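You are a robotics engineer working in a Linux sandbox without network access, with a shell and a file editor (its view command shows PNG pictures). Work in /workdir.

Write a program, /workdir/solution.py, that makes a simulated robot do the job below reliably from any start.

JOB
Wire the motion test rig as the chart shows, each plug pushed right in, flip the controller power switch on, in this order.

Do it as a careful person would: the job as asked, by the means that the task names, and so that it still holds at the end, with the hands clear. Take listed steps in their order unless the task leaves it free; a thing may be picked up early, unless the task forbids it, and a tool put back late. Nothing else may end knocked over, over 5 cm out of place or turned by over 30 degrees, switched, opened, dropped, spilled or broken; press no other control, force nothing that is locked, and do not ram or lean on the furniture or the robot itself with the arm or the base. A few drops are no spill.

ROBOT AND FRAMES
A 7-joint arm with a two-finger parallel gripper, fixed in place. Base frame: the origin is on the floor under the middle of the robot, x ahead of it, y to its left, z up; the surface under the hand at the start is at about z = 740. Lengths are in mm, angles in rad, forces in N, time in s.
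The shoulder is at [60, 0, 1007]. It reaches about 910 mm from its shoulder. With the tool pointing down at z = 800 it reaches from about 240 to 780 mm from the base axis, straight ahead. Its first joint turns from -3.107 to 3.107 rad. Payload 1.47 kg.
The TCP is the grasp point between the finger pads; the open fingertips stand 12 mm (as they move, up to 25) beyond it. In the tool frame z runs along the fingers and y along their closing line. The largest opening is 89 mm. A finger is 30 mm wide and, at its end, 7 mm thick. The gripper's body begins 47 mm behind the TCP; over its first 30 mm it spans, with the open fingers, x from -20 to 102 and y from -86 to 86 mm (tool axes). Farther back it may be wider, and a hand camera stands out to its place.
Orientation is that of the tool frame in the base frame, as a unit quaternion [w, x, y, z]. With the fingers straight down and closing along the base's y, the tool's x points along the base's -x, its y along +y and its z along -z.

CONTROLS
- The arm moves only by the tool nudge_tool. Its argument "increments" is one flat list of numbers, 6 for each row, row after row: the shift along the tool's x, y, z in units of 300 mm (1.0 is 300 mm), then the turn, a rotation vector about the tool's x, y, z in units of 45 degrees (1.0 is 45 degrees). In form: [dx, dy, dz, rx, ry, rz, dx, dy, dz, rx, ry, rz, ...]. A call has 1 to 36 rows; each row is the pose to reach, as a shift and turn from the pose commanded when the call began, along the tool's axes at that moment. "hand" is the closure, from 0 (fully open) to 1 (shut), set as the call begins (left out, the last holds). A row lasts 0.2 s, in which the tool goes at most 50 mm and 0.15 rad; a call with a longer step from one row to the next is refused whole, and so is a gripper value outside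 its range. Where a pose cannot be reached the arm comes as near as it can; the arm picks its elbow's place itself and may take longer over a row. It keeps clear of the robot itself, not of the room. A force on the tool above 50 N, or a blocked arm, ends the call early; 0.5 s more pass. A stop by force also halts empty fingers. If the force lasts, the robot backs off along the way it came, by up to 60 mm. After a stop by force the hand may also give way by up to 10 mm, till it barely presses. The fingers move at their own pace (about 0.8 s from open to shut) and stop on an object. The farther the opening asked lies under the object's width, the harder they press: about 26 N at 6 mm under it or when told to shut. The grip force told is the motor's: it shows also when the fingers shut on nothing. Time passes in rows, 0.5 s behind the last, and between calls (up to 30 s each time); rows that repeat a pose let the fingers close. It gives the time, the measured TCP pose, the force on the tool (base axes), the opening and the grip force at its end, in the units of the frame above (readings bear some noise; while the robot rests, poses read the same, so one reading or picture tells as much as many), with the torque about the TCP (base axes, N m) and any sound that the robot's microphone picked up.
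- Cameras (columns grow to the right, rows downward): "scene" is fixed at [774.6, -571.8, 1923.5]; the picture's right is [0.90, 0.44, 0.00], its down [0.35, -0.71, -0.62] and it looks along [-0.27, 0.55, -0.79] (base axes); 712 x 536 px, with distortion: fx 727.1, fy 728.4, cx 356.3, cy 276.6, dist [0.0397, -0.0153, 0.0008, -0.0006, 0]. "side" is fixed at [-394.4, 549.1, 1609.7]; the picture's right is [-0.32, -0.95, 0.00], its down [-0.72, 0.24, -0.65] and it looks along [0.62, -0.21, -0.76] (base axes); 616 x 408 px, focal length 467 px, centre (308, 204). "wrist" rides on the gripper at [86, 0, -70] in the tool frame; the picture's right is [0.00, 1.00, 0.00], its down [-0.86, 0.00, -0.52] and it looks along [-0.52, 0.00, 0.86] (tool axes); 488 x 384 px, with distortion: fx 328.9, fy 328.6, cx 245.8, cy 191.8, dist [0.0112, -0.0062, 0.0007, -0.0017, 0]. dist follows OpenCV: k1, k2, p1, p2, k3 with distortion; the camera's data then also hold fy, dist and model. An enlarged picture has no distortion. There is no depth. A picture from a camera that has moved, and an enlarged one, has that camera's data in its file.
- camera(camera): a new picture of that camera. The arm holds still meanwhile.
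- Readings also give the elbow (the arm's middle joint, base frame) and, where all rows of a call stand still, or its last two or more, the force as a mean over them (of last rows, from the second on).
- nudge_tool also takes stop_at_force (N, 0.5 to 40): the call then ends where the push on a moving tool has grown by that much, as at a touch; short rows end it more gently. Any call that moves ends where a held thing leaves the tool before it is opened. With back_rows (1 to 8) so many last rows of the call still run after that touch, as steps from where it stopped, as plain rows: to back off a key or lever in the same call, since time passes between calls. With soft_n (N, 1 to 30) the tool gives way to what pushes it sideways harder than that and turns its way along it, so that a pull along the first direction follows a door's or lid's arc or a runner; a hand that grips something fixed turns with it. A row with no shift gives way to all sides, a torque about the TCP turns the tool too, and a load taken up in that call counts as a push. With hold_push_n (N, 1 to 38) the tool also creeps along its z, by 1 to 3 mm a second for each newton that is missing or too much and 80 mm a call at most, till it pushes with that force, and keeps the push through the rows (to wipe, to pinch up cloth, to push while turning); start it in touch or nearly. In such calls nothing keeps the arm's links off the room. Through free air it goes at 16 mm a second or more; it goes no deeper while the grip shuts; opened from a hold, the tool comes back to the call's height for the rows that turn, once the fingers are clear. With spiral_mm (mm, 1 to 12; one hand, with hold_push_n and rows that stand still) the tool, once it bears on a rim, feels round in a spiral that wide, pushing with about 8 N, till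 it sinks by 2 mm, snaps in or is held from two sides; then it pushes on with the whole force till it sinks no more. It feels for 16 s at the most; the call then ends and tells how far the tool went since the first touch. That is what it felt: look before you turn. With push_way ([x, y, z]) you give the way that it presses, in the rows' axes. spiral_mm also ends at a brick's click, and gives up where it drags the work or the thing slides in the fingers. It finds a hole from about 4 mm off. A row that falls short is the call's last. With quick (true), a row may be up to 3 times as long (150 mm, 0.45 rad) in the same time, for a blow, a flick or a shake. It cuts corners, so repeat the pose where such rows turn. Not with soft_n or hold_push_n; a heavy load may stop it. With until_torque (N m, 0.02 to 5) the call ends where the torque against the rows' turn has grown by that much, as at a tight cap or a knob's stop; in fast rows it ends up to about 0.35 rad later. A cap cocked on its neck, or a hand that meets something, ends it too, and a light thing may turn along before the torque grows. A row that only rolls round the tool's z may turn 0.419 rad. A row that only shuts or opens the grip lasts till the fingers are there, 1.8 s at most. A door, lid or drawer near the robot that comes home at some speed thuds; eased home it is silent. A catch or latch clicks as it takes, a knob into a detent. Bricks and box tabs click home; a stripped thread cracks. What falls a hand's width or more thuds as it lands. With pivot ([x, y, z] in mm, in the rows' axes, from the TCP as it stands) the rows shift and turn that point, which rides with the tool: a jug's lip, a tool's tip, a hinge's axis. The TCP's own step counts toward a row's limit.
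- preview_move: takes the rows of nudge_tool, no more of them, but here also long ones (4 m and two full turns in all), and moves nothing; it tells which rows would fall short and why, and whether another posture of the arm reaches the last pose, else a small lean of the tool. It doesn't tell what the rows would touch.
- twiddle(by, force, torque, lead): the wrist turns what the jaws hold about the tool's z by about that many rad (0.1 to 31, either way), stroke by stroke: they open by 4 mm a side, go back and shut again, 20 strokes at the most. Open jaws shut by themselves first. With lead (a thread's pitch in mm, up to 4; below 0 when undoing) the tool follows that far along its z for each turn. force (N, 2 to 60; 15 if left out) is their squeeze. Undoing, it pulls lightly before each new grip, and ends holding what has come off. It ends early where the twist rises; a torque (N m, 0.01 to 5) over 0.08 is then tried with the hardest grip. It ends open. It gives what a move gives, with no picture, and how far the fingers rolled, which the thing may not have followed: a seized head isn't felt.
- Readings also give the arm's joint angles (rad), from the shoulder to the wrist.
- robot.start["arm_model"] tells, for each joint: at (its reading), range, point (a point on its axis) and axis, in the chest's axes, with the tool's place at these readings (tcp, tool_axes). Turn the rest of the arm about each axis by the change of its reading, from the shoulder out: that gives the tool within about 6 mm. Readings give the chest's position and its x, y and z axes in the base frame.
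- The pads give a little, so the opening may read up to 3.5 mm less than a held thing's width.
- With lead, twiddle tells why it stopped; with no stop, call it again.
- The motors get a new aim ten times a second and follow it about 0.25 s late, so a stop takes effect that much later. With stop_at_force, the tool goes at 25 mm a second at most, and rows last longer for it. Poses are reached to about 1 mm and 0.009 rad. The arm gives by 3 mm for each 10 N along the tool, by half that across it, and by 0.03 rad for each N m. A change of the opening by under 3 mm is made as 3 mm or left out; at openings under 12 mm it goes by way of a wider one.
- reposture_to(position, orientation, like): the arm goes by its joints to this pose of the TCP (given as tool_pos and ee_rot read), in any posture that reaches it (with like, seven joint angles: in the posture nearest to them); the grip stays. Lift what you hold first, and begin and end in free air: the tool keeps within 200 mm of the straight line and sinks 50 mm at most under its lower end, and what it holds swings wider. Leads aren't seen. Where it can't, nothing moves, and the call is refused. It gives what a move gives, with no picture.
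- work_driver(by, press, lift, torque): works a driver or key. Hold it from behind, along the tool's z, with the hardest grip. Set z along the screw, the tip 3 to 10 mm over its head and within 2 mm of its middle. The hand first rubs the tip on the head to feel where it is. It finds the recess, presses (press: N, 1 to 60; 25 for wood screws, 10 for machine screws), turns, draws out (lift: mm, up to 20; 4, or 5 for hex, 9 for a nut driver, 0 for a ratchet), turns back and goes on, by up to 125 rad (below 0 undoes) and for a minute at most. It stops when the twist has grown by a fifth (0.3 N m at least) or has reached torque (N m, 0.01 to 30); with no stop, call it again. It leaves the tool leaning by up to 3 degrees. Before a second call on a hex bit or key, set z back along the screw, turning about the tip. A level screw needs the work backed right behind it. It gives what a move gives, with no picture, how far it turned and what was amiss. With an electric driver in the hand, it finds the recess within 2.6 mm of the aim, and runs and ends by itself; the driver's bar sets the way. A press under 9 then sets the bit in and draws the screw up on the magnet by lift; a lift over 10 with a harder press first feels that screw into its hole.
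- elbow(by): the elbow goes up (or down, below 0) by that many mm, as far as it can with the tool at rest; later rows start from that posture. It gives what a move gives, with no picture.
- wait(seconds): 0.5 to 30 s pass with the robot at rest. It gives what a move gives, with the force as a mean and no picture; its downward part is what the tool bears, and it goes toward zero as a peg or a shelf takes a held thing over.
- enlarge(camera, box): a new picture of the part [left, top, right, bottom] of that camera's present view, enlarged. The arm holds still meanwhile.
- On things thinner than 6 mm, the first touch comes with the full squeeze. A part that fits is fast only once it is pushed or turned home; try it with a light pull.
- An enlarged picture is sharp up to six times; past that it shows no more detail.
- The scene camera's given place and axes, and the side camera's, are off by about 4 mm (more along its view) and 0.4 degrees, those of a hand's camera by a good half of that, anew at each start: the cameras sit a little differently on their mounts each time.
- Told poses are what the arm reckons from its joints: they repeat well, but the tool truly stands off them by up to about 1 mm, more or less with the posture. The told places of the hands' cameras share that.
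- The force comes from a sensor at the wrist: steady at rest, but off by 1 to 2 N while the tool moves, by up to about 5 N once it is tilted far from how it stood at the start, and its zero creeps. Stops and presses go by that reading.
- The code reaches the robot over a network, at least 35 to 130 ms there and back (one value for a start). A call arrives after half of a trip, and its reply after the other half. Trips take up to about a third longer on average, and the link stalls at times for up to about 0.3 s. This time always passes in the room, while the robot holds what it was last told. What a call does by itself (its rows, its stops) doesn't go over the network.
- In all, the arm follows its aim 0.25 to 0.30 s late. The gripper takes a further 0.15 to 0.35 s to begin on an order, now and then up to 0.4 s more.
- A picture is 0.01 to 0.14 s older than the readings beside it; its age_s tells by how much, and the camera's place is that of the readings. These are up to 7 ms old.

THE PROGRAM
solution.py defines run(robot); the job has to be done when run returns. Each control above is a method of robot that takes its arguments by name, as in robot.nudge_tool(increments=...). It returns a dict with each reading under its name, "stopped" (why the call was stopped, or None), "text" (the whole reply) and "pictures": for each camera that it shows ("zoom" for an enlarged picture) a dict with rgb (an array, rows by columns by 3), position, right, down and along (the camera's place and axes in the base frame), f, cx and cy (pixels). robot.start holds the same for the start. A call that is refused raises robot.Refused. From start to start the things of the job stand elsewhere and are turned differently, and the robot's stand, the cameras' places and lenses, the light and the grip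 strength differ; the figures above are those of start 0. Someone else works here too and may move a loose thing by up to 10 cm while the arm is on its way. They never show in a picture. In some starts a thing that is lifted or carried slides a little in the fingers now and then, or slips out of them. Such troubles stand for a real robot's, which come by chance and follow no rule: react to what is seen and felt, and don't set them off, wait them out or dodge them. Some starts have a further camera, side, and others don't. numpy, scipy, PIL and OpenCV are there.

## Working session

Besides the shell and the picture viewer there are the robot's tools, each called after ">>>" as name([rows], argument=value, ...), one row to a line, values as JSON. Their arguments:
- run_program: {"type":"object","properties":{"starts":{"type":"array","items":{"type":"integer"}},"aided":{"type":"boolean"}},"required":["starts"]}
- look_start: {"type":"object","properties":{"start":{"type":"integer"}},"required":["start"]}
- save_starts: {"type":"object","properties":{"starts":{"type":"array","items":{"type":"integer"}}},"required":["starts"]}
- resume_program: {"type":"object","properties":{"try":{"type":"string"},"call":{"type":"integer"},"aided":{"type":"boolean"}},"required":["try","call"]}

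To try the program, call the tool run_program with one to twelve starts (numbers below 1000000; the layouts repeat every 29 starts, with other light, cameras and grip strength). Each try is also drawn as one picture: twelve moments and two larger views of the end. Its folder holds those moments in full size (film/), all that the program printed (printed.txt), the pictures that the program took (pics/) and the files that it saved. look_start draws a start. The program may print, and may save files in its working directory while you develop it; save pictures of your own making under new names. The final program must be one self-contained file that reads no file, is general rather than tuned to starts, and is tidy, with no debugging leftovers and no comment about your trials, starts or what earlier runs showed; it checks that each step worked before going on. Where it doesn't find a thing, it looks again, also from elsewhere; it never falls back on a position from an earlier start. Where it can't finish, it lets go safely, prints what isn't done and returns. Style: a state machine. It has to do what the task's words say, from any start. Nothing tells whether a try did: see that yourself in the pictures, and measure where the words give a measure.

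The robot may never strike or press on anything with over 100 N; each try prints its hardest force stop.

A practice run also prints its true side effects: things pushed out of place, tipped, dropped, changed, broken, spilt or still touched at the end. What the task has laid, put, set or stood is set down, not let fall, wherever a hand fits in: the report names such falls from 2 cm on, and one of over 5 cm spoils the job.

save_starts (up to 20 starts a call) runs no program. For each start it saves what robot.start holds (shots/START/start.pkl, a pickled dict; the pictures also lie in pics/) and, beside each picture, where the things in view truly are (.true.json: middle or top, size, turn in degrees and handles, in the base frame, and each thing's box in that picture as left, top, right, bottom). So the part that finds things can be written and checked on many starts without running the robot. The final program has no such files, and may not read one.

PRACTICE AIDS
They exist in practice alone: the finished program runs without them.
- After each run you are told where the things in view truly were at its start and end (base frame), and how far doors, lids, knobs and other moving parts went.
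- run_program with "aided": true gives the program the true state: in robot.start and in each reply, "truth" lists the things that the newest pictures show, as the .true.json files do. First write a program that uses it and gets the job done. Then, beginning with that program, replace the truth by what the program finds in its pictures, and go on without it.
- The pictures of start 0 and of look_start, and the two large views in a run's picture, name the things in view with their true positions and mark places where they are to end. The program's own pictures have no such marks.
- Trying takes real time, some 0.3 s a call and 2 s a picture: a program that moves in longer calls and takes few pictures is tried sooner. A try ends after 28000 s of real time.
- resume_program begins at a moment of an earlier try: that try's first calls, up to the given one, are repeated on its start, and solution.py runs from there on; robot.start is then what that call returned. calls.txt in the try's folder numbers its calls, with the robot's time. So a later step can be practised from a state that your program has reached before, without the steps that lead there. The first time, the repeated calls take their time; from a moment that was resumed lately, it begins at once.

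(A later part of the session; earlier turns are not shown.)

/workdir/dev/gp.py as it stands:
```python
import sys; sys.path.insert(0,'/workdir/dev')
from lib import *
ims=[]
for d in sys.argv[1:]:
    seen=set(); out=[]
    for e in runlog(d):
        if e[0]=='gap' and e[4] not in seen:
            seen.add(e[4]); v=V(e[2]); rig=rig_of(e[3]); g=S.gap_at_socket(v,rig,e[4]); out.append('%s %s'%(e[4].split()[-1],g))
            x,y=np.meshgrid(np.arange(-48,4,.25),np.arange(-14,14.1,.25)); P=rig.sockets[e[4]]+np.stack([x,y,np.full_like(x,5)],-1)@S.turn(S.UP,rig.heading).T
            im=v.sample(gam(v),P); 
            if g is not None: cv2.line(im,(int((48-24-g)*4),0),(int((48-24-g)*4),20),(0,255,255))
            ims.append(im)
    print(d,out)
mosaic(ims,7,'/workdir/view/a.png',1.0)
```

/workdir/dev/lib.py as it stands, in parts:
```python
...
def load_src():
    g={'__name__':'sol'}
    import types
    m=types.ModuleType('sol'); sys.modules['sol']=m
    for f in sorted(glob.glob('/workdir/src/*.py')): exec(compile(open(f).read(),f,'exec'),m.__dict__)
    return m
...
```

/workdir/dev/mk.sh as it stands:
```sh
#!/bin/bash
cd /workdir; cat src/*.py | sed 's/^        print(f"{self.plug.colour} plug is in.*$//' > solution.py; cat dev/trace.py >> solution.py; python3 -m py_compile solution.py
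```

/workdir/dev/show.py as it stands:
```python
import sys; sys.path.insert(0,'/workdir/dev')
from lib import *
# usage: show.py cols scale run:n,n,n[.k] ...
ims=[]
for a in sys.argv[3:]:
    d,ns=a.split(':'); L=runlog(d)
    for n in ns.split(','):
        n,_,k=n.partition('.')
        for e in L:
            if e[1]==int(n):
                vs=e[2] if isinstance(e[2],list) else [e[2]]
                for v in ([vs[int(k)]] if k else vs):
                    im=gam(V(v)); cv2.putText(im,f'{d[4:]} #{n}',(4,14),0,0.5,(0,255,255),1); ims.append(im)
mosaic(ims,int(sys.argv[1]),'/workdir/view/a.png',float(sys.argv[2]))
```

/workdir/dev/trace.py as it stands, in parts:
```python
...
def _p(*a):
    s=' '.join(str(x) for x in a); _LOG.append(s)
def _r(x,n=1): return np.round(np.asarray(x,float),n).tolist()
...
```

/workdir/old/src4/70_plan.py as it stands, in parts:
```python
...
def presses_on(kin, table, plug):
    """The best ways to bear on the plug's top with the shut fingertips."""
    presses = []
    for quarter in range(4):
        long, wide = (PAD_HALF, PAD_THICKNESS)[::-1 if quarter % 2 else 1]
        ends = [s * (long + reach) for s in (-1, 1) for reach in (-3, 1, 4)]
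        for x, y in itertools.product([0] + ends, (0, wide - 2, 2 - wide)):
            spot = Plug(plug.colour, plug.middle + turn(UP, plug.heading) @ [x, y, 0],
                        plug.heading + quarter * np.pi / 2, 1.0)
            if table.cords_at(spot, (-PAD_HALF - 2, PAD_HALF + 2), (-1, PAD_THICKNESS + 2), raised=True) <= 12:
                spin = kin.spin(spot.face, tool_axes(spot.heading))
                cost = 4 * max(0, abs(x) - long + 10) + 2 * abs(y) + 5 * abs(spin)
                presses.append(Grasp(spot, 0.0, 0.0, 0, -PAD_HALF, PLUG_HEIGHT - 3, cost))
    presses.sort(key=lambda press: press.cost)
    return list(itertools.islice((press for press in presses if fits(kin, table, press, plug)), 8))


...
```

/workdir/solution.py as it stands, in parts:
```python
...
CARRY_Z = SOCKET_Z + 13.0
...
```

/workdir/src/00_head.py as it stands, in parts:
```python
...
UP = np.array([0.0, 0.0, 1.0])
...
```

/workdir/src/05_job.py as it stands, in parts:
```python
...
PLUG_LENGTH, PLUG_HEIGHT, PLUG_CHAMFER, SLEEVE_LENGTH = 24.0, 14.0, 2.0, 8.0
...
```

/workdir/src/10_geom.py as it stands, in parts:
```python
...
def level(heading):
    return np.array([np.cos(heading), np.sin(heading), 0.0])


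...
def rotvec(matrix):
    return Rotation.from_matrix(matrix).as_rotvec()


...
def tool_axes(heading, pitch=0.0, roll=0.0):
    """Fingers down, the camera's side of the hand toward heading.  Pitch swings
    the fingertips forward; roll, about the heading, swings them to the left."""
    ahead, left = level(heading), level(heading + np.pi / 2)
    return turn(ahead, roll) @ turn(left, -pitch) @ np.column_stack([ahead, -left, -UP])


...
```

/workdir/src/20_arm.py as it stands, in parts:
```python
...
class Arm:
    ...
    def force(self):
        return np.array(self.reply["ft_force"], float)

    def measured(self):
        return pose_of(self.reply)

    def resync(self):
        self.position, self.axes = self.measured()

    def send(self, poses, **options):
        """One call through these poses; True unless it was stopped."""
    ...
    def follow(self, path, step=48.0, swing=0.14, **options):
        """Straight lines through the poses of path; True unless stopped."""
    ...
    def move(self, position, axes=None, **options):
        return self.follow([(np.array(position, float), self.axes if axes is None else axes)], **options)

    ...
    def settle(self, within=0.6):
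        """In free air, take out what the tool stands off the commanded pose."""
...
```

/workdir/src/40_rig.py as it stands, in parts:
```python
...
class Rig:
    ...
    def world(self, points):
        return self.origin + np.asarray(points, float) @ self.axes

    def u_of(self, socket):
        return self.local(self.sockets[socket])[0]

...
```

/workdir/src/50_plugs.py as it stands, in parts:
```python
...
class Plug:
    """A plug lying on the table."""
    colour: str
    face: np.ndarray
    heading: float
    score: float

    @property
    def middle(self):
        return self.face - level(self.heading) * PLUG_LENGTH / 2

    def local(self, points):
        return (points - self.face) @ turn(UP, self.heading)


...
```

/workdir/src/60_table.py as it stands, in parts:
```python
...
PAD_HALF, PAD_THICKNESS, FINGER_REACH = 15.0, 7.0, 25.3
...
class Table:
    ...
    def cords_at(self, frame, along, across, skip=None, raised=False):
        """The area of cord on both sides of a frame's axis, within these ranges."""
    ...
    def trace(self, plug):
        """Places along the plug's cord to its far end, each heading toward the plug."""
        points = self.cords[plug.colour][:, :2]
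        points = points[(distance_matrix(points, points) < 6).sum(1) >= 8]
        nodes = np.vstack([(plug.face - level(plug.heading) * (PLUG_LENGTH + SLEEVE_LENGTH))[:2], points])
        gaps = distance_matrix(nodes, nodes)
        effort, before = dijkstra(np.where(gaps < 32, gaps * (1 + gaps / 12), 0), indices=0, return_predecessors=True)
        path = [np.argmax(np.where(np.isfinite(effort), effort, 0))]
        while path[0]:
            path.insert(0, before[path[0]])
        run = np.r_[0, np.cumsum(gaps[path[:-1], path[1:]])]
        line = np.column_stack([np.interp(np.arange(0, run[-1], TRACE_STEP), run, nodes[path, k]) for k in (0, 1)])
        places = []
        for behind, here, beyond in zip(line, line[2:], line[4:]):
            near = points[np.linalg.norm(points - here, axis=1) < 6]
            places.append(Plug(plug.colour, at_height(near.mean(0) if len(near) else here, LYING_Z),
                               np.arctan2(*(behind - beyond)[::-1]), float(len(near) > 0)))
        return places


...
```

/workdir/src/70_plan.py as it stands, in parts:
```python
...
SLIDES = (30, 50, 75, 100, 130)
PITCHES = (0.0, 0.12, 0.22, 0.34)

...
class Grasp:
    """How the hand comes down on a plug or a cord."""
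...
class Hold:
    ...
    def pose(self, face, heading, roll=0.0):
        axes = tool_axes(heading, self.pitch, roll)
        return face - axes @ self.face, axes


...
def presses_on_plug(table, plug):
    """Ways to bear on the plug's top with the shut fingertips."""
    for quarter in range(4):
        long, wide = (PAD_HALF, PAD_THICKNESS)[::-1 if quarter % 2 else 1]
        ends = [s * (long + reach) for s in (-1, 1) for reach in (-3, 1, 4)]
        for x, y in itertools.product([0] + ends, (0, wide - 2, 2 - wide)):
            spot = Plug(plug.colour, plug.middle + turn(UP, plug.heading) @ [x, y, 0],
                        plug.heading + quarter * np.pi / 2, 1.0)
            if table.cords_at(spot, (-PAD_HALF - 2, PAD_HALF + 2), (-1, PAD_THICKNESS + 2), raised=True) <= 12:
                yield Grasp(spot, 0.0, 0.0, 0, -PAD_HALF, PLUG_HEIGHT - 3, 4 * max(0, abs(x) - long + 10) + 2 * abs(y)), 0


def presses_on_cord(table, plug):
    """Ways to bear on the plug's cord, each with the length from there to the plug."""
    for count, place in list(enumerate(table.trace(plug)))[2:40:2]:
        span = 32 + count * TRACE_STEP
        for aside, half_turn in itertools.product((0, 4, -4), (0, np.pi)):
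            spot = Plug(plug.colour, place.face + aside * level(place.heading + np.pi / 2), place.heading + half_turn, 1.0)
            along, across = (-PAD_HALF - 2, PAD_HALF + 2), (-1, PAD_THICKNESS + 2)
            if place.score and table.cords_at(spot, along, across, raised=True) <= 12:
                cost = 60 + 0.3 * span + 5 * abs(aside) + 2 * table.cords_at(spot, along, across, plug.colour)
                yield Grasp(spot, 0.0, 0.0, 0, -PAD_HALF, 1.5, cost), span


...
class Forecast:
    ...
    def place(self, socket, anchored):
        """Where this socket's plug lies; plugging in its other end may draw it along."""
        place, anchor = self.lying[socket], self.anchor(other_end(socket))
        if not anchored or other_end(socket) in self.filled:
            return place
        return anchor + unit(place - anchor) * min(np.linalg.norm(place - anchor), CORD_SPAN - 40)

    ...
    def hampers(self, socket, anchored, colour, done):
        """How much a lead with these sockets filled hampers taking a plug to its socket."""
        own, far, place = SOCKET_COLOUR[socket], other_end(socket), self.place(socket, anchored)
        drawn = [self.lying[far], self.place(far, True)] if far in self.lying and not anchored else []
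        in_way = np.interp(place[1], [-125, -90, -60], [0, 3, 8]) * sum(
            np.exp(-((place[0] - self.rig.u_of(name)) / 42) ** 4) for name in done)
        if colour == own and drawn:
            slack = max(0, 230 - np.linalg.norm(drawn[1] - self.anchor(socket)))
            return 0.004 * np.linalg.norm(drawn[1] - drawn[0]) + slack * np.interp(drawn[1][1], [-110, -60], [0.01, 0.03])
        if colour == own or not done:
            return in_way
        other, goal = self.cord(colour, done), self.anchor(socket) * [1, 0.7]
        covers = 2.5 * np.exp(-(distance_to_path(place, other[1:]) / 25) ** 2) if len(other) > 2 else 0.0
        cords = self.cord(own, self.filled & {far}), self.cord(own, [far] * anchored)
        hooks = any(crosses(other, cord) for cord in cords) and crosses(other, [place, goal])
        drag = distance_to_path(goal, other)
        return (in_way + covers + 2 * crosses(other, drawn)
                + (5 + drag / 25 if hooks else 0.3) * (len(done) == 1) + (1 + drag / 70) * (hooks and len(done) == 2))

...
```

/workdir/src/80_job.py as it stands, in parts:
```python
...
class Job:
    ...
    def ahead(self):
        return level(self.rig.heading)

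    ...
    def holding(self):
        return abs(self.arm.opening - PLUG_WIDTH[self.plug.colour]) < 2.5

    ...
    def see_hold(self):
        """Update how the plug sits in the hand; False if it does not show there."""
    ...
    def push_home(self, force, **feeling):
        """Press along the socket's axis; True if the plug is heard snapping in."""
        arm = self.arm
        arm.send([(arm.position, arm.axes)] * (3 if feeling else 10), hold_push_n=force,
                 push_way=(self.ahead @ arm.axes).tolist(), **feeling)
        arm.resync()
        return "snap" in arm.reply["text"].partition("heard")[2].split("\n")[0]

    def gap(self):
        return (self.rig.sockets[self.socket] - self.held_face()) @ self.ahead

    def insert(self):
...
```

View /workdir/view/a.png

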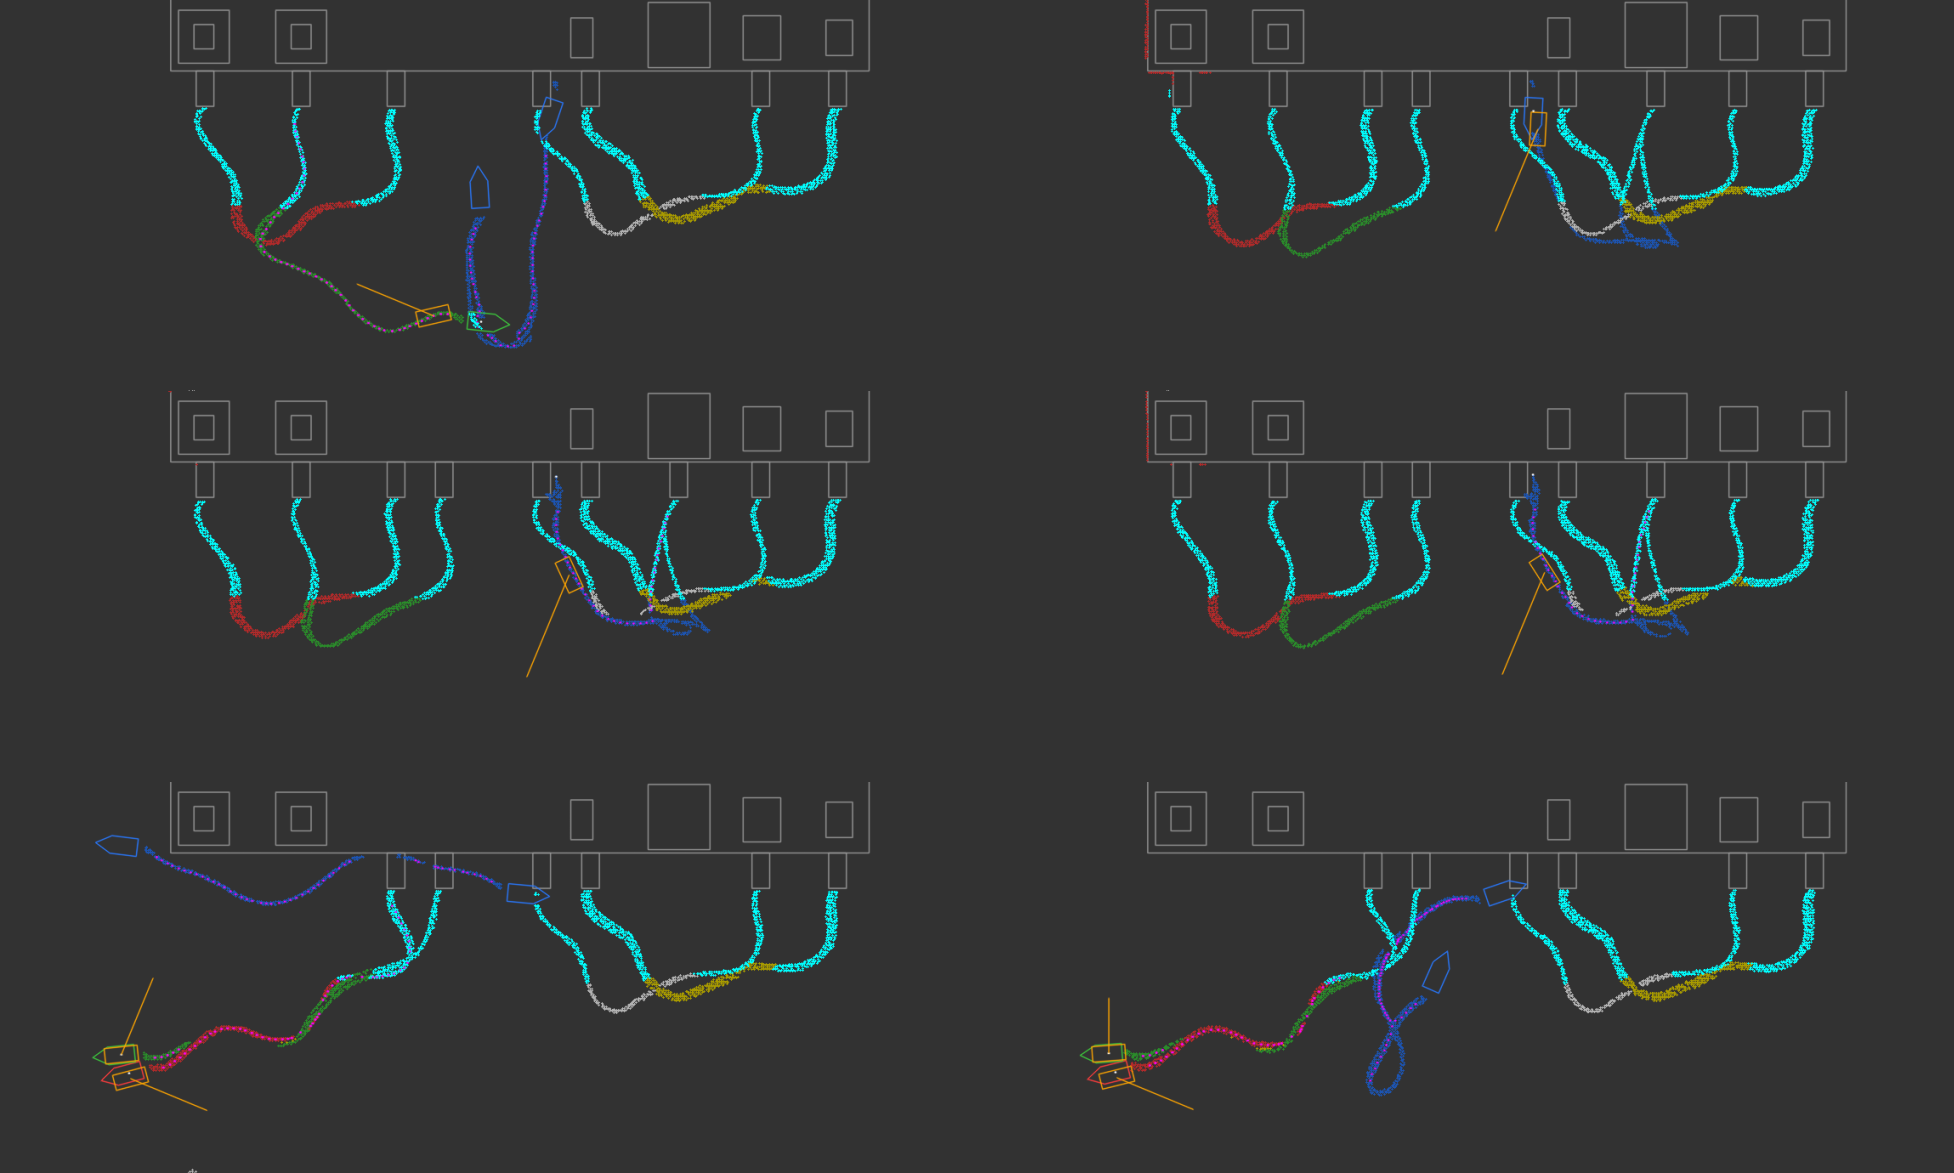

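```bash
cd /workdir; python3 - <<'E'
import sys; sys.path.insert(0,'dev'); from ed import *
p='src/60_table.py'
sub(p,'''        nodes = np.vstack([(plug.face - level(plug.heading) * (PLUG_LENGTH + SLEEVE_LENGTH))[:2], points])
        gaps = distance_matrix(nodes, nodes)
''','''        start = plug.face - level(plug.heading) * (PLUG_LENGTH + SLEEVE_LENGTH) if plug.score > 0.9 else plug.middle
        nodes = np.vstack([start[:2], points])
        gaps = distance_matrix(nodes, nodes)
''')
sub(p,'np.where(gaps < 32,','np.where(gaps < 40,')
p='src/70_plan.py'
sub(p,'''                yield Grasp(spot, 0.0, 0.0, 0, -PAD_HALF, PLUG_HEIGHT - 3, 4 * max(0, abs(x) - long + 10) + 2 * abs(y)), 0''','''                cost = 4 * max(0, abs(x) - long + 10) + 2 * abs(y)
                yield Grasp(spot, 0.0, 0.0, 0, -PAD_HALF, PLUG_HEIGHT - 3, cost), 0''')
sub(p,'''            spot = Plug(plug.colour, place.face + aside * level(place.heading + np.pi / 2), place.heading + half_turn, 1.0)
            along, across = (-PAD_HALF - 2, PAD_HALF + 2), (-1, PAD_THICKNESS + 2)
            if place.score and table.cords_at(spot, along, across, raised=True) <= 12:
                cost = 60 + 0.3 * span + 5 * abs(aside) + 2 * table.cords_at(spot, along, across, plug.colour)
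''','''            spot = Plug(plug.colour, place.face + aside * level(place.heading + np.pi / 2), place.heading + half_turn)
            if place.score and table.cords_at(spot, *FINGERTIPS, raised=True) <= 12:
                cost = 60 + 0.3 * span + 5 * abs(aside) + 2 * table.cords_at(spot, *FINGERTIPS, plug.colour)
''')
sub(p,"table.cords_at(spot, (-PAD_HALF - 2, PAD_HALF + 2), (-1, PAD_THICKNESS + 2), raised=True)","table.cords_at(spot, *FINGERTIPS, raised=True)")
sub(p,"PITCHES =","FINGERTIPS = (-PAD_HALF - 2, PAD_HALF + 2), (-1, PAD_THICKNESS + 2)    # the room that they need, shut\nPITCHES =")
sub(p,"slack * np.interp(drawn[1][1], [-110, -60], [0.01, 0.03])","slack / np.interp(drawn[1][1], [-110, -60], [100, 33])")
sub(p,"            return 0.004 * np.linalg.norm(drawn[1] - drawn[0]) +","            return np.linalg.norm(drawn[1] - drawn[0]) / 250 +")
sub('src/50_plugs.py','    score: float\n','    score: float = 1.0\n')
import re,glob
for f in glob.glob('src/*.py'):
    s=open(f).read(); s=re.sub(r'(Plug\((?:[^()]|\((?:[^()]|\([^()]*\))*\))*), 1\.0\)',r'\1)',s); open(f,'w').write(s)
E
awk 'length>120{print FILENAME": "FNR": "length}' src/*.py; grep -n "Plug(" src/*.py | grep "1\.0)"; python3 dev/s1.py 019_start31:264,331;  python3 dev/res.py 019_start31 331
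```

```text
019_start31 264 1.3s 0.9s Y:- F14.2 slide [69. 29.] | fan:- F13.9 slide [   0. -130.] | FAN:0.0 F18.7
019_start31 331 1.2s 0.3s FAN:- F14.0 slide [ 38. -92.]
mount [-3.2511e+00  2.3895e+00  4.5657e+00  3.4000e-03 -4.4000e-03  5.3000e-03] filled ['controller X', 'controller STOP', 'controller PROBE', 'end stop', 'bed probe', 'X motor', 'Y motor', 'fan', 'controller Y']
```

>>> resume_program(try="019_start31", call=331)

```text
start 31: the program ran to its end; ended at 905 s after 206 calls; force stops 0; side effects: none; picture: runs/020_start31/film.png
truly, at the start (base frame, mm): red lead middle [255.0, 421.0, 743.0]; red plug middle [91.0, 507.0, 747.0], turned 63.0 degrees; red plug middle [418.0, 334.0, 747.0], turned -118.0 degrees; green lead middle [165.0, 436.0, 743.0]; green plug middle [50.0, 581.0, 747.0], turned 38.0 degrees; green plug middle [280.0, 291.0, 747.0], turned -142.0 degrees; blue lead middle [319.0, 538.0, 743.0]; blue plug middle [211.0, 684.0, 747.0], turned 38.0 degrees; blue plug middle [437.0, 396.0, 747.0], turned -142.0 degrees; white lead middle [484.0, 309.0, 743.0]; white plug middle [342.0, 427.0, 747.0], turned 50.0 degrees; white plug middle [626.0, 191.0, 747.0], turned -131.0 degrees; yellow lead middle [564.0, 162.0, 743.0]; yellow plug middle [495.0, 331.0, 747.0], turned 17.0 degrees; yellow plug middle [648.0, -2.0, 747.0], turned -156.0 degrees; controller power switch middle [518.0, 405.0, 818.0], turned to -0.0 degrees (shut 0.0, open 50.0)
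truly, at the end (base frame, mm): red lead middle [251.0, 497.0, 759.0]; red plug middle [252.0, 623.0, 778.0], turned -45.0 degrees; red plug middle [375.0, 500.0, 778.0], turned -45.0 degrees; green lead middle [290.0, 451.0, 759.0]; green plug middle [314.0, 561.0, 778.0], turned -45.0 degrees; green plug middle [407.0, 469.0, 778.0], turned -45.0 degrees; blue lead middle [454.0, 291.0, 764.0]; blue plug middle [555.0, 318.0, 778.0], turned 135.0 degrees; blue plug middle [433.0, 433.0, 777.0], turned 135.0 degrees; white lead middle [479.0, 275.0, 759.0]; white plug middle [469.0, 407.0, 778.0], turned -45.0 degrees; white plug middle [610.0, 266.0, 778.0], turned -45.0 degrees; yellow lead middle [523.0, 237.0, 760.0]; yellow plug middle [500.0, 376.0, 778.0], turned -45.0 degrees; yellow plug middle [659.0, 217.0, 778.0], turned -45.0 degrees; controller power switch middle [518.0, 405.0, 818.0], turned to -0.0 degrees (shut 0.0, open 50.0)
truly, parts that move: controller power switch turns from 0 (shut) to 50 (open) degrees: -0 at the start, -0 to -0 on the way, -0 at the end
not done: blue plug into controller FAN
not done: power switch
905 {'survey': 5, 'slide': 1, 'insert': 2, 'reseat': 3} {'controller FAN': 0.3}
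```

```bash
cd /workdir; dev/sum.sh 020_start31; grep -vE "gap #" runs/020_start31/log.txt | cut -c1-210 | sed -n 1,75p; python3 dev/gp.py 020_start31
```

```text
== 020_start31
#341 FAN #345:slide ([-81,-39],cord,[-127,-147],by,[-19,-46])
#364 FAN w14.1 F[0.1,-6.5] F[0.7,1.4]
#386 734s inspect 2.75 2.75 None 2.75 2.5 7.75 2.25 2.5 3.0 3.5
#412 fan g(p0.12,o21,c0.5) w14.1 ok | 797s inspect 1.75 2.0 2.25 2.0 1.75 7.0 1.25 1.5 1.75 2.5 #449:reseat F[0.5,1.6]
#461 827s inspect 2.0 1.75 2.0 2.0 1.75 6.5 1.25 1.5 1.75 2.5 #478:reseat F[0.6,2.5]
#490 859s inspect 2.0 1.75 1.75 2.25 1.75 6.0 1.25 1.5 1.75 2.75 #507:reseat F[0.6,2.7]
#519 891s inspect 2.0 2.0 2.25 2.0 1.75 5.5 1.0 1.75 2.0 2.75
#536 902s finish
#332 634s survey 
     table #341 b(-80,-40,12|1.32)
#341 643s choose 
#341 643s aim ('blue', 'controller FAN', 1.32)
     table #343 b(-81,-39,17|0.66)
     table #345 
#345 649s slide 
     slideplan ([-81.0, -39.0], 'cord', [-127.0, -147.0], 'by', [-19.0, -46.0])
     #351 STOP stopped in row 13: the force on the tool changed by as much as was ask  F [-0.3, 0.0, 1.5] z 768.2 w 0.0
#355 669s survey 
     table #364 b(46,-84,36|1.31)
#364 680s choose 
#364 680s aim ('blue', 'controller FAN', 1.31)
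     table #366 b(44,-84,35|1.25)
#366 684s grip {'p': 0.0, 'r': -0.0, 'o': 21, 's': 5, 'l': np.float64(1.8), 'c': 0.3}
#372 697s lift 14.1
#373 698s carry 
#375 703s check_hold 
     held #376 [19.7, -0.0, 19.8] d [2.2, 0.3, 0.7] pitch 0.0 d -0.0 q 0.74 w 14.1
#376 703s insert 
     #381 STOP stopped in row 3: the force on the tool changed by as much as was aske  F [-0.4, 0.0, -0.2] z 798.3 w 14.1
     #382   the tool went since the first touch: [2.3, 0.8, -1.0] F [-7.2, -10.3, 11.3] z 797.2 w 14.1
     push (32,) False face-socket [0.1, -6.5, -1.2] F [-2.2, -12.4, 11.3] w 14.1 tilt [-0.007, 0.069, -0.01]
     push (38,) False face-socket [0.7, 1.4, -10.5] F [-4.1, -35.2, 11.4] w 14.1 tilt [0.046, 0.067, -0.006]
#383 730s release 
#386 734s survey 
#386 734s inspect 
#403 746s survey 
     table #412 b(-121,-81,-38|1.34)
#412 756s choose 
#412 756s aim ('blue', 'fan', 1.34)
     table #414 b(-121,-81,-39|1.26)
#414 759s grip {'p': 0.12, 'r': 0.0, 'o': 21, 's': 5, 'l': np.float64(1.8), 'c': 0.5}
     #420 STOP stopped in row 7: the force on the tool changed by as much as was aske  F [-0.5, 0.2, 0.6] z 769.9 w 20.7
#422 774s lift 14.1
#423 775s carry 
#425 780s check_hold 
     held #426 [19.9, -0.0, 25.6] d [2.2, 0.6, 0.1] pitch 0.12 d -0.027 q 0.74 w 14.1
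#426 780s insert 
     #430 STOP stopped in row 3: it sank and bears again, or is held from two sides;  the tool went since the first touch: [8.5, 8.1, 2.7] heard: snap F [0.4, -1.1, -0.5] z 802.7 w 14.1
     push (32,) True face-socket [-0.7, -1.9, -2.3] F [-1.1, -0.5, -0.5] w 14.1 tilt [0.18, 0.012, 0.003]
#430 793s release 
#433 797s survey 
#433 797s inspect 
#449 807s reseat 
     push (38,) False face-socket [0.5, 1.6, -4.8] F [-0.3, -35.4, 10.0] w 14.1 tilt [0.047, -0.0, -0.001]
#461 827s inspect 
#478 838s reseat 
     push (38,) False face-socket [0.6, 2.5, -4.7] F [-0.2, -31.3, 9.2] w 14.1 tilt [0.037, -0.004, -0.006]
#490 859s inspect 
#507 870s reseat 
     push (38,) False face-socket [0.6, 2.7, -3.9] F [-0.7, -31.5, 9.6] w 14.1 tilt [0.039, -0.004, 0.005]
#519 891s inspect 
#536 902s finish 
020_start31 ['probe 2.75', 'stop 2.75', 'fan None', 'PROBE 2.75', 'STOP 2.5', 'FAN 7.75', 'Y 2.25', 'X 2.5', 'motor 3.0', 'motor 3.5']
```

```bash
cd /workdir; grep -A9 -E "^#28[0-9] .*insert" runs/019_start31/log.txt | cut -c1-230; grep -h -B1 "push (32" runs/012_start{35,38,40,41}/log.txt | grep -v "^--" | sed -E 's/.*(row [0-9]+|  the tool).*first touch: (\[[^]]*\]).*/\2/; s/ +push \(32,\)//' | paste - - | cut -c1-170 | head -44
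```

```text
#282 540s insert 
     #286   the tool went since the first touch: [2.6, 1.3, 0.6] F [-4.7, -4.6, -1.4] z 798.8 w 14.1
     push (32,) False face-socket [-1.1, -4.8, -0.3] F [0.1, -6.6, -1.4] w 14.1 tilt [0.007, 0.035, -0.006]
     #287   heard: snap F [-25.4, -25.4, 8.3] z 797.5 w 14.1
     push (38,) True face-socket [-1.0, 1.9, -2.3] F [0.0, -35.9, 8.3] w 14.1 tilt [0.037, 0.031, -0.003]
#287 566s release 
#290 571s survey 
     table #300 b(24,-23,24|0.81) g(89,-228,-89|1.18)
#300 583s choose 
#300 583s aim ('green', 'controller Y', 1.18)
[6.4, 5.8, 0.2]	 True face-socket [1.1, 2.8, -1.4] F [1.6, -4.4, 1.4] w 13.9 tilt [0.08, 0.027, 0.001]
[7.8, 7.7, 0.0]	 True face-socket [1.5, 2.4, -4.0] F [-0.6, -1.6, 0.1] w 13.9 tilt [0.146, 0.028, -0.002]
[6.7, 5.8, 0.3]	 True face-socket [1.7, 3.5, -1.8] F [-0.1, -0.6, 0.3] w 13.9 tilt [0.103, 0.043, -0.001]
[8.6, 7.7, 0.7]	 True face-socket [1.2, 3.7, -3.3] F [0.1, -0.8, 0.1] w 13.9 tilt [0.168, 0.035, 0.003]
[12.2, 11.7, 0.6]	 True face-socket [2.1, 7.8, -6.4] F [0.2, -2.9, 1.0] w 13.9 tilt [0.192, 0.034, 0.002]
[9.6, 10.2, 0.4]	 True face-socket [1.6, 2.9, -3.1] F [-0.1, -3.7, 1.2] w 15.0 tilt [0.147, -0.009, 0.003]
[3.3, 1.8, 0.7]	 False face-socket [2.2, -1.6, -0.1] F [2.5, -8.5, 0.2] w 13.9 tilt [0.015, 0.044, 0.008]
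[11.3, 12.4, 0.2]	 True face-socket [1.5, 3.7, -5.2] F [-0.1, 0.4, -0.1] w 15.0 tilt [0.18, -0.003, 0.001]
[10.1, 13.8, 1.1]	 True face-socket [2.3, 3.5, -2.5] F [0.3, -3.3, 0.8] w 15.0 tilt [0.122, -0.006, -0.0]
[11.8, 15.1, 1.9]	 True face-socket [2.6, 3.7, -3.7] F [0.1, -2.1, 0.2] w 15.3 tilt [0.182, -0.009, 0.005]
[17.5, 2.5, 0.3]	 True face-socket [2.6, 2.5, -2.8] F [-0.8, -4.6, -1.4] w 14.8 tilt [0.138, -0.008, -0.001]
[14.3, 0.2, 0.6]	 True face-socket [2.0, 2.3, -2.2] F [0.4, -1.0, -0.6] w 14.0 tilt [0.146, 0.008, -0.001]
[16.2, 0.3, 0.3]	 True face-socket [1.9, 2.4, -1.9] F [0.2, -3.5, 0.1] w 14.0 tilt [0.104, 0.018, -0.003]
[15.7, -0.5, 0.9]	 True face-socket [1.5, 2.7, -2.8] F [-0.5, -0.4, -1.9] w 14.0 tilt [0.176, 0.028, 0.001]
[14.7, 0.4, 0.5]	 True face-socket [2.0, 1.2, -5.0] F [0.1, -0.4, -1.4] w 14.0 tilt [0.18, 0.006, -0.003]
[19.1, 2.7, 1.8]	 True face-socket [2.8, 2.7, -3.1] F [-0.5, -1.0, -0.4] w 14.8 tilt [0.18, -0.012, -0.002]
[18.1, 3.0, 1.8]	 True face-socket [4.1, 1.0, -3.8] F [-1.5, -3.2, 0.7] w 14.8 tilt [0.178, -0.02, -0.0]
[12.4, 0.0, 0.6]	 True face-socket [2.3, 2.0, -3.4] F [-0.4, -1.1, -0.9] w 14.0 tilt [0.17, 0.018, -0.001]
[14.9, 0.7, -0.2]	 True face-socket [2.5, 2.0, -3.6] F [-1.5, -3.7, 1.3] w 14.8 tilt [0.174, -0.008, -0.002]
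[12.3, 0.2, 0.9]	 True face-socket [2.1, 2.1, -1.8] F [-1.2, -4.0, 0.9] w 14.0 tilt [0.156, 0.012, -0.001]
[15.6, 2.3, -1.9]	 True face-socket [2.1, -4.7, -5.8] F [-0.0, -1.6, -0.6] w 14.1 tilt [0.178, -0.008, -0.0]
[11.5, 0.3, 0.4]	 True face-socket [1.2, -3.0, -3.5] F [0.3, -1.4, -0.4] w 14.1 tilt [0.17, -0.0, 0.002]
[14.9, 0.2, 0.3]	 True face-socket [1.4, -1.6, -3.3] F [0.9, -0.9, -0.5] w 14.1 tilt [0.16, -0.01, 0.0]
[12.6, 0.5, 0.2]	 True face-socket [1.4, -1.6, -3.2] F [0.5, -2.3, -0.3] w 14.1 tilt [0.156, -0.008, 0.002]
[18.7, 2.2, 0.5]	 True face-socket [1.6, -1.9, -3.5] F [1.1, -2.4, -0.9] w 14.8 tilt [0.176, -0.014, 0.002]
[14.4, 0.8, 1.0]	 True face-socket [1.4, -2.3, -3.3] F [1.0, -1.2, 0.0] w 14.8 tilt [0.182, -0.022, 0.001]
[8.0, 1.1, 0.1]	 True face-socket [1.3, -4.0, -1.4] F [2.2, 0.5, -1.0] w 15.2 tilt [0.06, -0.025, -0.012]
[18.0, 2.6, 0.6]	 True face-socket [2.0, -2.1, -1.9] F [0.1, -1.6, -0.9] w 14.1 tilt [0.14, 0.006, 0.002]
[12.7, -0.5, 0.9]	 True face-socket [2.2, -2.7, -1.9] F [1.4, -2.2, -0.8] w 14.1 tilt [0.09, 0.026, 0.002]
[14.5, 0.6, 0.6]	 True face-socket [1.2, -1.9, -3.1] F [0.7, -1.4, 0.0] w 14.8 tilt [0.164, -0.022, 0.0]
[8.2, 8.2, 0.0]	 True face-socket [-0.2, 0.0, -3.2] F [-0.5, -1.1, 0.4] w 14.8 tilt [0.157, -0.007, 0.001]
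[9.3, 9.2, 1.1]	 True face-socket [0.0, -1.0, -2.7] F [-0.1, -1.1, 0.4] w 14.0 tilt [0.173, 0.016, -0.001]
[7.9, 7.8, 0.4]	 True face-socket [-0.3, 0.1, -2.7] F [0.3, -2.3, 2.4] w 14.0 tilt [0.146, 0.002, 0.001]
[9.1, 8.7, 0.0]	 True face-socket [0.1, -0.4, -3.3] F [-0.4, -1.3, 0.0] w 14.0 tilt [0.153, 0.003, 0.001]
[9.7, 9.2, 0.6]	 True face-socket [0.1, -0.4, -1.9] F [-0.4, -1.6, 0.1] w 14.0 tilt [0.131, 0.013, 0.002]
[11.1, 10.0, 0.9]	 True face-socket [0.6, -1.1, -4.2] F [-0.1, -1.5, -0.1] w 14.0 tilt [0.178, 0.026, -0.0]
[8.9, 8.7, 0.4]	 True face-socket [-0.0, 0.3, -4.0] F [-0.6, -0.7, 1.2] w 14.8 tilt [0.183, -0.013, 0.001]
[10.8, 15.0, 0.1]	 True face-socket [1.2, -0.4, -4.9] F [-0.4, -0.9, 0.2] w 15.2 tilt [0.183, -0.063, -0.005]
[9.9, 10.5, 1.3]	 True face-socket [0.3, -0.8, -3.1] F [-0.6, -0.4, 0.4] w 14.8 tilt [0.175, -0.012, -0.002]
[2.6, 1.6, -0.9]	 False face-socket [-0.4, -6.6, -1.3] F [-2.4, -13.3, 2.7] w 14.0 tilt [0.005, 0.024, 0.0]
[2.6, 1.0, -1.5]	 False face-socket [0.0, -6.0, -1.2] F [-4.5, -8.6, 10.2] w 14.0 tilt [-0.006, 0.061, -0.001]
[8.4, 7.9, 1.9]	 True face-socket [-0.6, -1.1, -1.7] F [0.0, -0.6, 0.3] w 14.0 tilt [0.17, 0.009, -0.002]
```

```bash
cd /workdir; python3 dev/show.py 4 0.95 020_start31:376,396,426,529; ls runs/020_start31/pics | head -3; sed -n '376,386p' runs/020_start31/calls.txt | cut -c1-260
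```

```text
380_wrist.json
380_wrist.png
385_wrist.json
376 703.3 s enlarge
377 706.5 s nudge_tool
378 707.3 s nudge_tool
379 708.1 s nudge_tool
380 708.9 s nudge_tool
381 710.5 s nudge_tool
382 727.7 s nudge_tool
383 730.3 s nudge_tool
384 731.5 s nudge_tool
385 732.9 s nudge_tool
386 734.3 s nudge_tool
```

View /workdir/view/a.png

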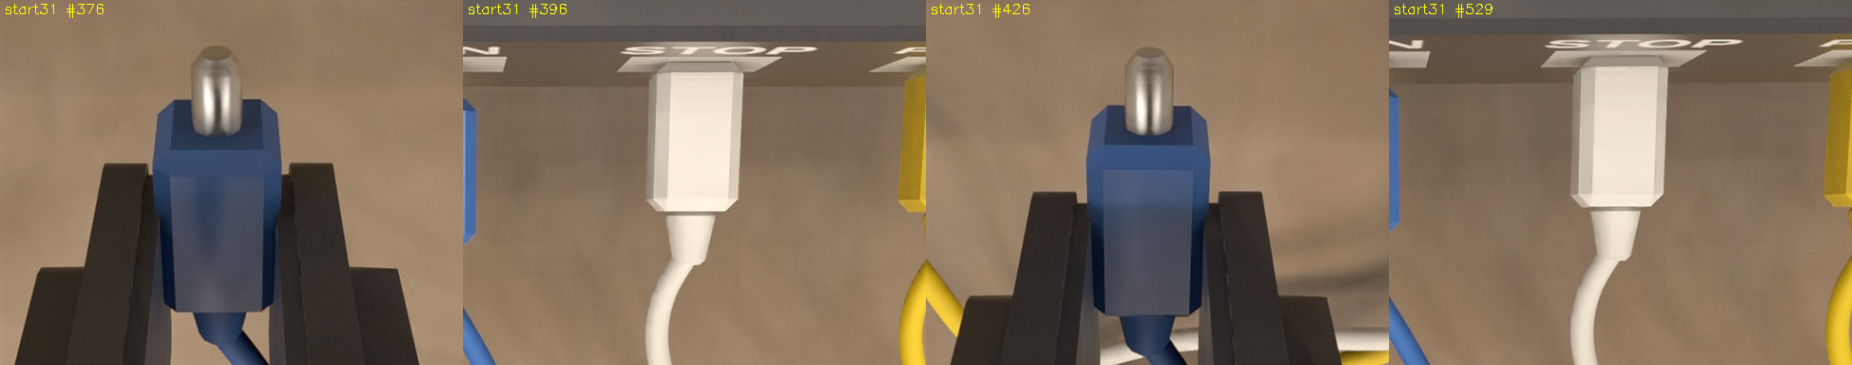

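```bash
cd /workdir; cat > dev/x3.py <<'E'
def _first(job):
    arm=job.arm
    def st(tag):
        P,R=arm.measured(); rig=job.rig
        _p(tag,'face',_r(rig.axes@(P+R@job.hold.face-rig.sockets[job.socket])),'F',_r(rig.axes@arm.force),'M',_r(rig.axes@np.array(arm.reply['moment']),2),'tilt',_r(rotvec(R@tool_axes(rig.heading,job.hold.pitch).T)@rig.axes.T,3),'w',arm.opening,arm.reply['finger_force'],'SNAP' if 'heard: snap' in arm.reply['text'] else '')
        return 'heard: snap' in arm.reply['text']
    def go_in():
        rig=job.rig; tip=10
        home,axes=job.hold.pose(rig.sockets[job.socket],rig.heading); before=home-(tip+7)*job.ahead
        arm.follow([(before-6*job.ahead+10*UP,axes),(before,axes)],step=8,stop_at_force=7); arm.settle()
        z=arm.force.copy(); arm.move(home,step=1,stop_at_force=4); st('touch'); return z
    def servo(z,way,limit,n):
        for k in range(n):
            f=job.rig.axes@(arm.force-z)
            if abs(f[1])>limit: break
            arm.move(arm.position+np.array([.13*f[0],way*1.2,.25*f[2]])@job.rig.axes)
            if st('  step') or (way<0 and job.gap()>14 and abs(f[1])<2): break
    def out(z):
        servo(z,-1,44,30); rig=job.rig; arm.resync()
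        arm.move(*job.hold.pose(rig.world([rig.u_of(job.socket),-55,CARRY_Z]),rig.heading),step=8,stop_at_force=8)
        return job.holding() and job.see_hold()
    def insert():
        z=go_in(); servo(z,1,44,22)
        if not out(z): return None
        z=go_in(); arm.send([(arm.position,arm.axes)]*10,hold_push_n=36,soft_n=3,push_way=(job.ahead@arm.axes).tolist()); arm.resync(); st('soft')
        if not out(z): return None
        z=go_in(); job.push_home(38,spiral_mm=8); st('spiral')
        return None
    job.insert=insert
    return job.survey
E
python3 dev/res.py 020_start31 364 dev/x3.py
```

```text
mount [-4.1438  3.3485  4.379   0.006  -0.006   0.0077] filled ['controller X', 'controller STOP', 'controller PROBE', 'end stop', 'bed probe', 'X motor', 'Y motor', 'fan', 'controller Y']
```

>>> resume_program(try="020_start31", call=364)

```text
start 31: the program ran to its end; ended at 779 s after 90 calls; force stops 0; side effects: rig blue b is still touched; rig blue lead is still touched; picture: runs/021_start31/film.png
truly, at the start (base frame, mm): red lead middle [255.0, 421.0, 743.0]; red plug middle [91.0, 507.0, 747.0], turned 63.0 degrees; red plug middle [418.0, 334.0, 747.0], turned -118.0 degrees; green lead middle [165.0, 436.0, 743.0]; green plug middle [50.0, 581.0, 747.0], turned 38.0 degrees; green plug middle [280.0, 291.0, 747.0], turned -142.0 degrees; blue lead middle [319.0, 538.0, 743.0]; blue plug middle [211.0, 684.0, 747.0], turned 38.0 degrees; blue plug middle [437.0, 396.0, 747.0], turned -142.0 degrees; white lead middle [484.0, 309.0, 743.0]; white plug middle [342.0, 427.0, 747.0], turned 50.0 degrees; white plug middle [626.0, 191.0, 747.0], turned -131.0 degrees; yellow lead middle [564.0, 162.0, 743.0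]; yellow plug middle [495.0, 331.0, 747.0], turned 17.0 degrees; yellow plug middle [648.0, -2.0, 747.0], turned -156.0 degrees; controller power switch middle [518.0, 405.0, 818.0], turned to -0.0 degrees (shut 0.0, open 50.0)
truly, at the end (base frame, mm): red lead middle [251.0, 497.0, 759.0]; red plug middle [252.0, 623.0, 778.0], turned -45.0 degrees; red plug middle [375.0, 500.0, 778.0], turned -45.0 degrees; green lead middle [290.0, 451.0, 759.0]; green plug middle [314.0, 561.0, 778.0], turned -45.0 degrees; green plug middle [407.0, 469.0, 778.0], turned -45.0 degrees; blue lead middle [419.0, 282.0, 757.0]; blue plug middle [534.0, 246.0, 747.0], turned 94.0 degrees; blue plug middle [436.0, 436.0, 778.0], turned 135.0 degrees; white lead middle [479.0, 275.0, 757.0]; white plug middle [469.0, 407.0, 778.0], turned -45.0 degrees; white plug middle [610.0, 266.0, 778.0], turned -45.0 degrees; yellow lead middle [523.0, 237.0, 758.0]; yellow plug middle [500.0, 376.0, 778.0], turned -45.0 degrees; yellow plug middle [659.0, 217.0, 778.0], turned -45.0 degrees; wiring chart middle [695.0, 607.0, 873.0], turned -48.0 degrees
truly, parts that move: controller power switch turns from 0 (shut) to 50 (open) degrees: -0 at the start, -0 to -0 on the way, -0 at the end
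779 {'survey': 1, 'insert': 1} {}
```

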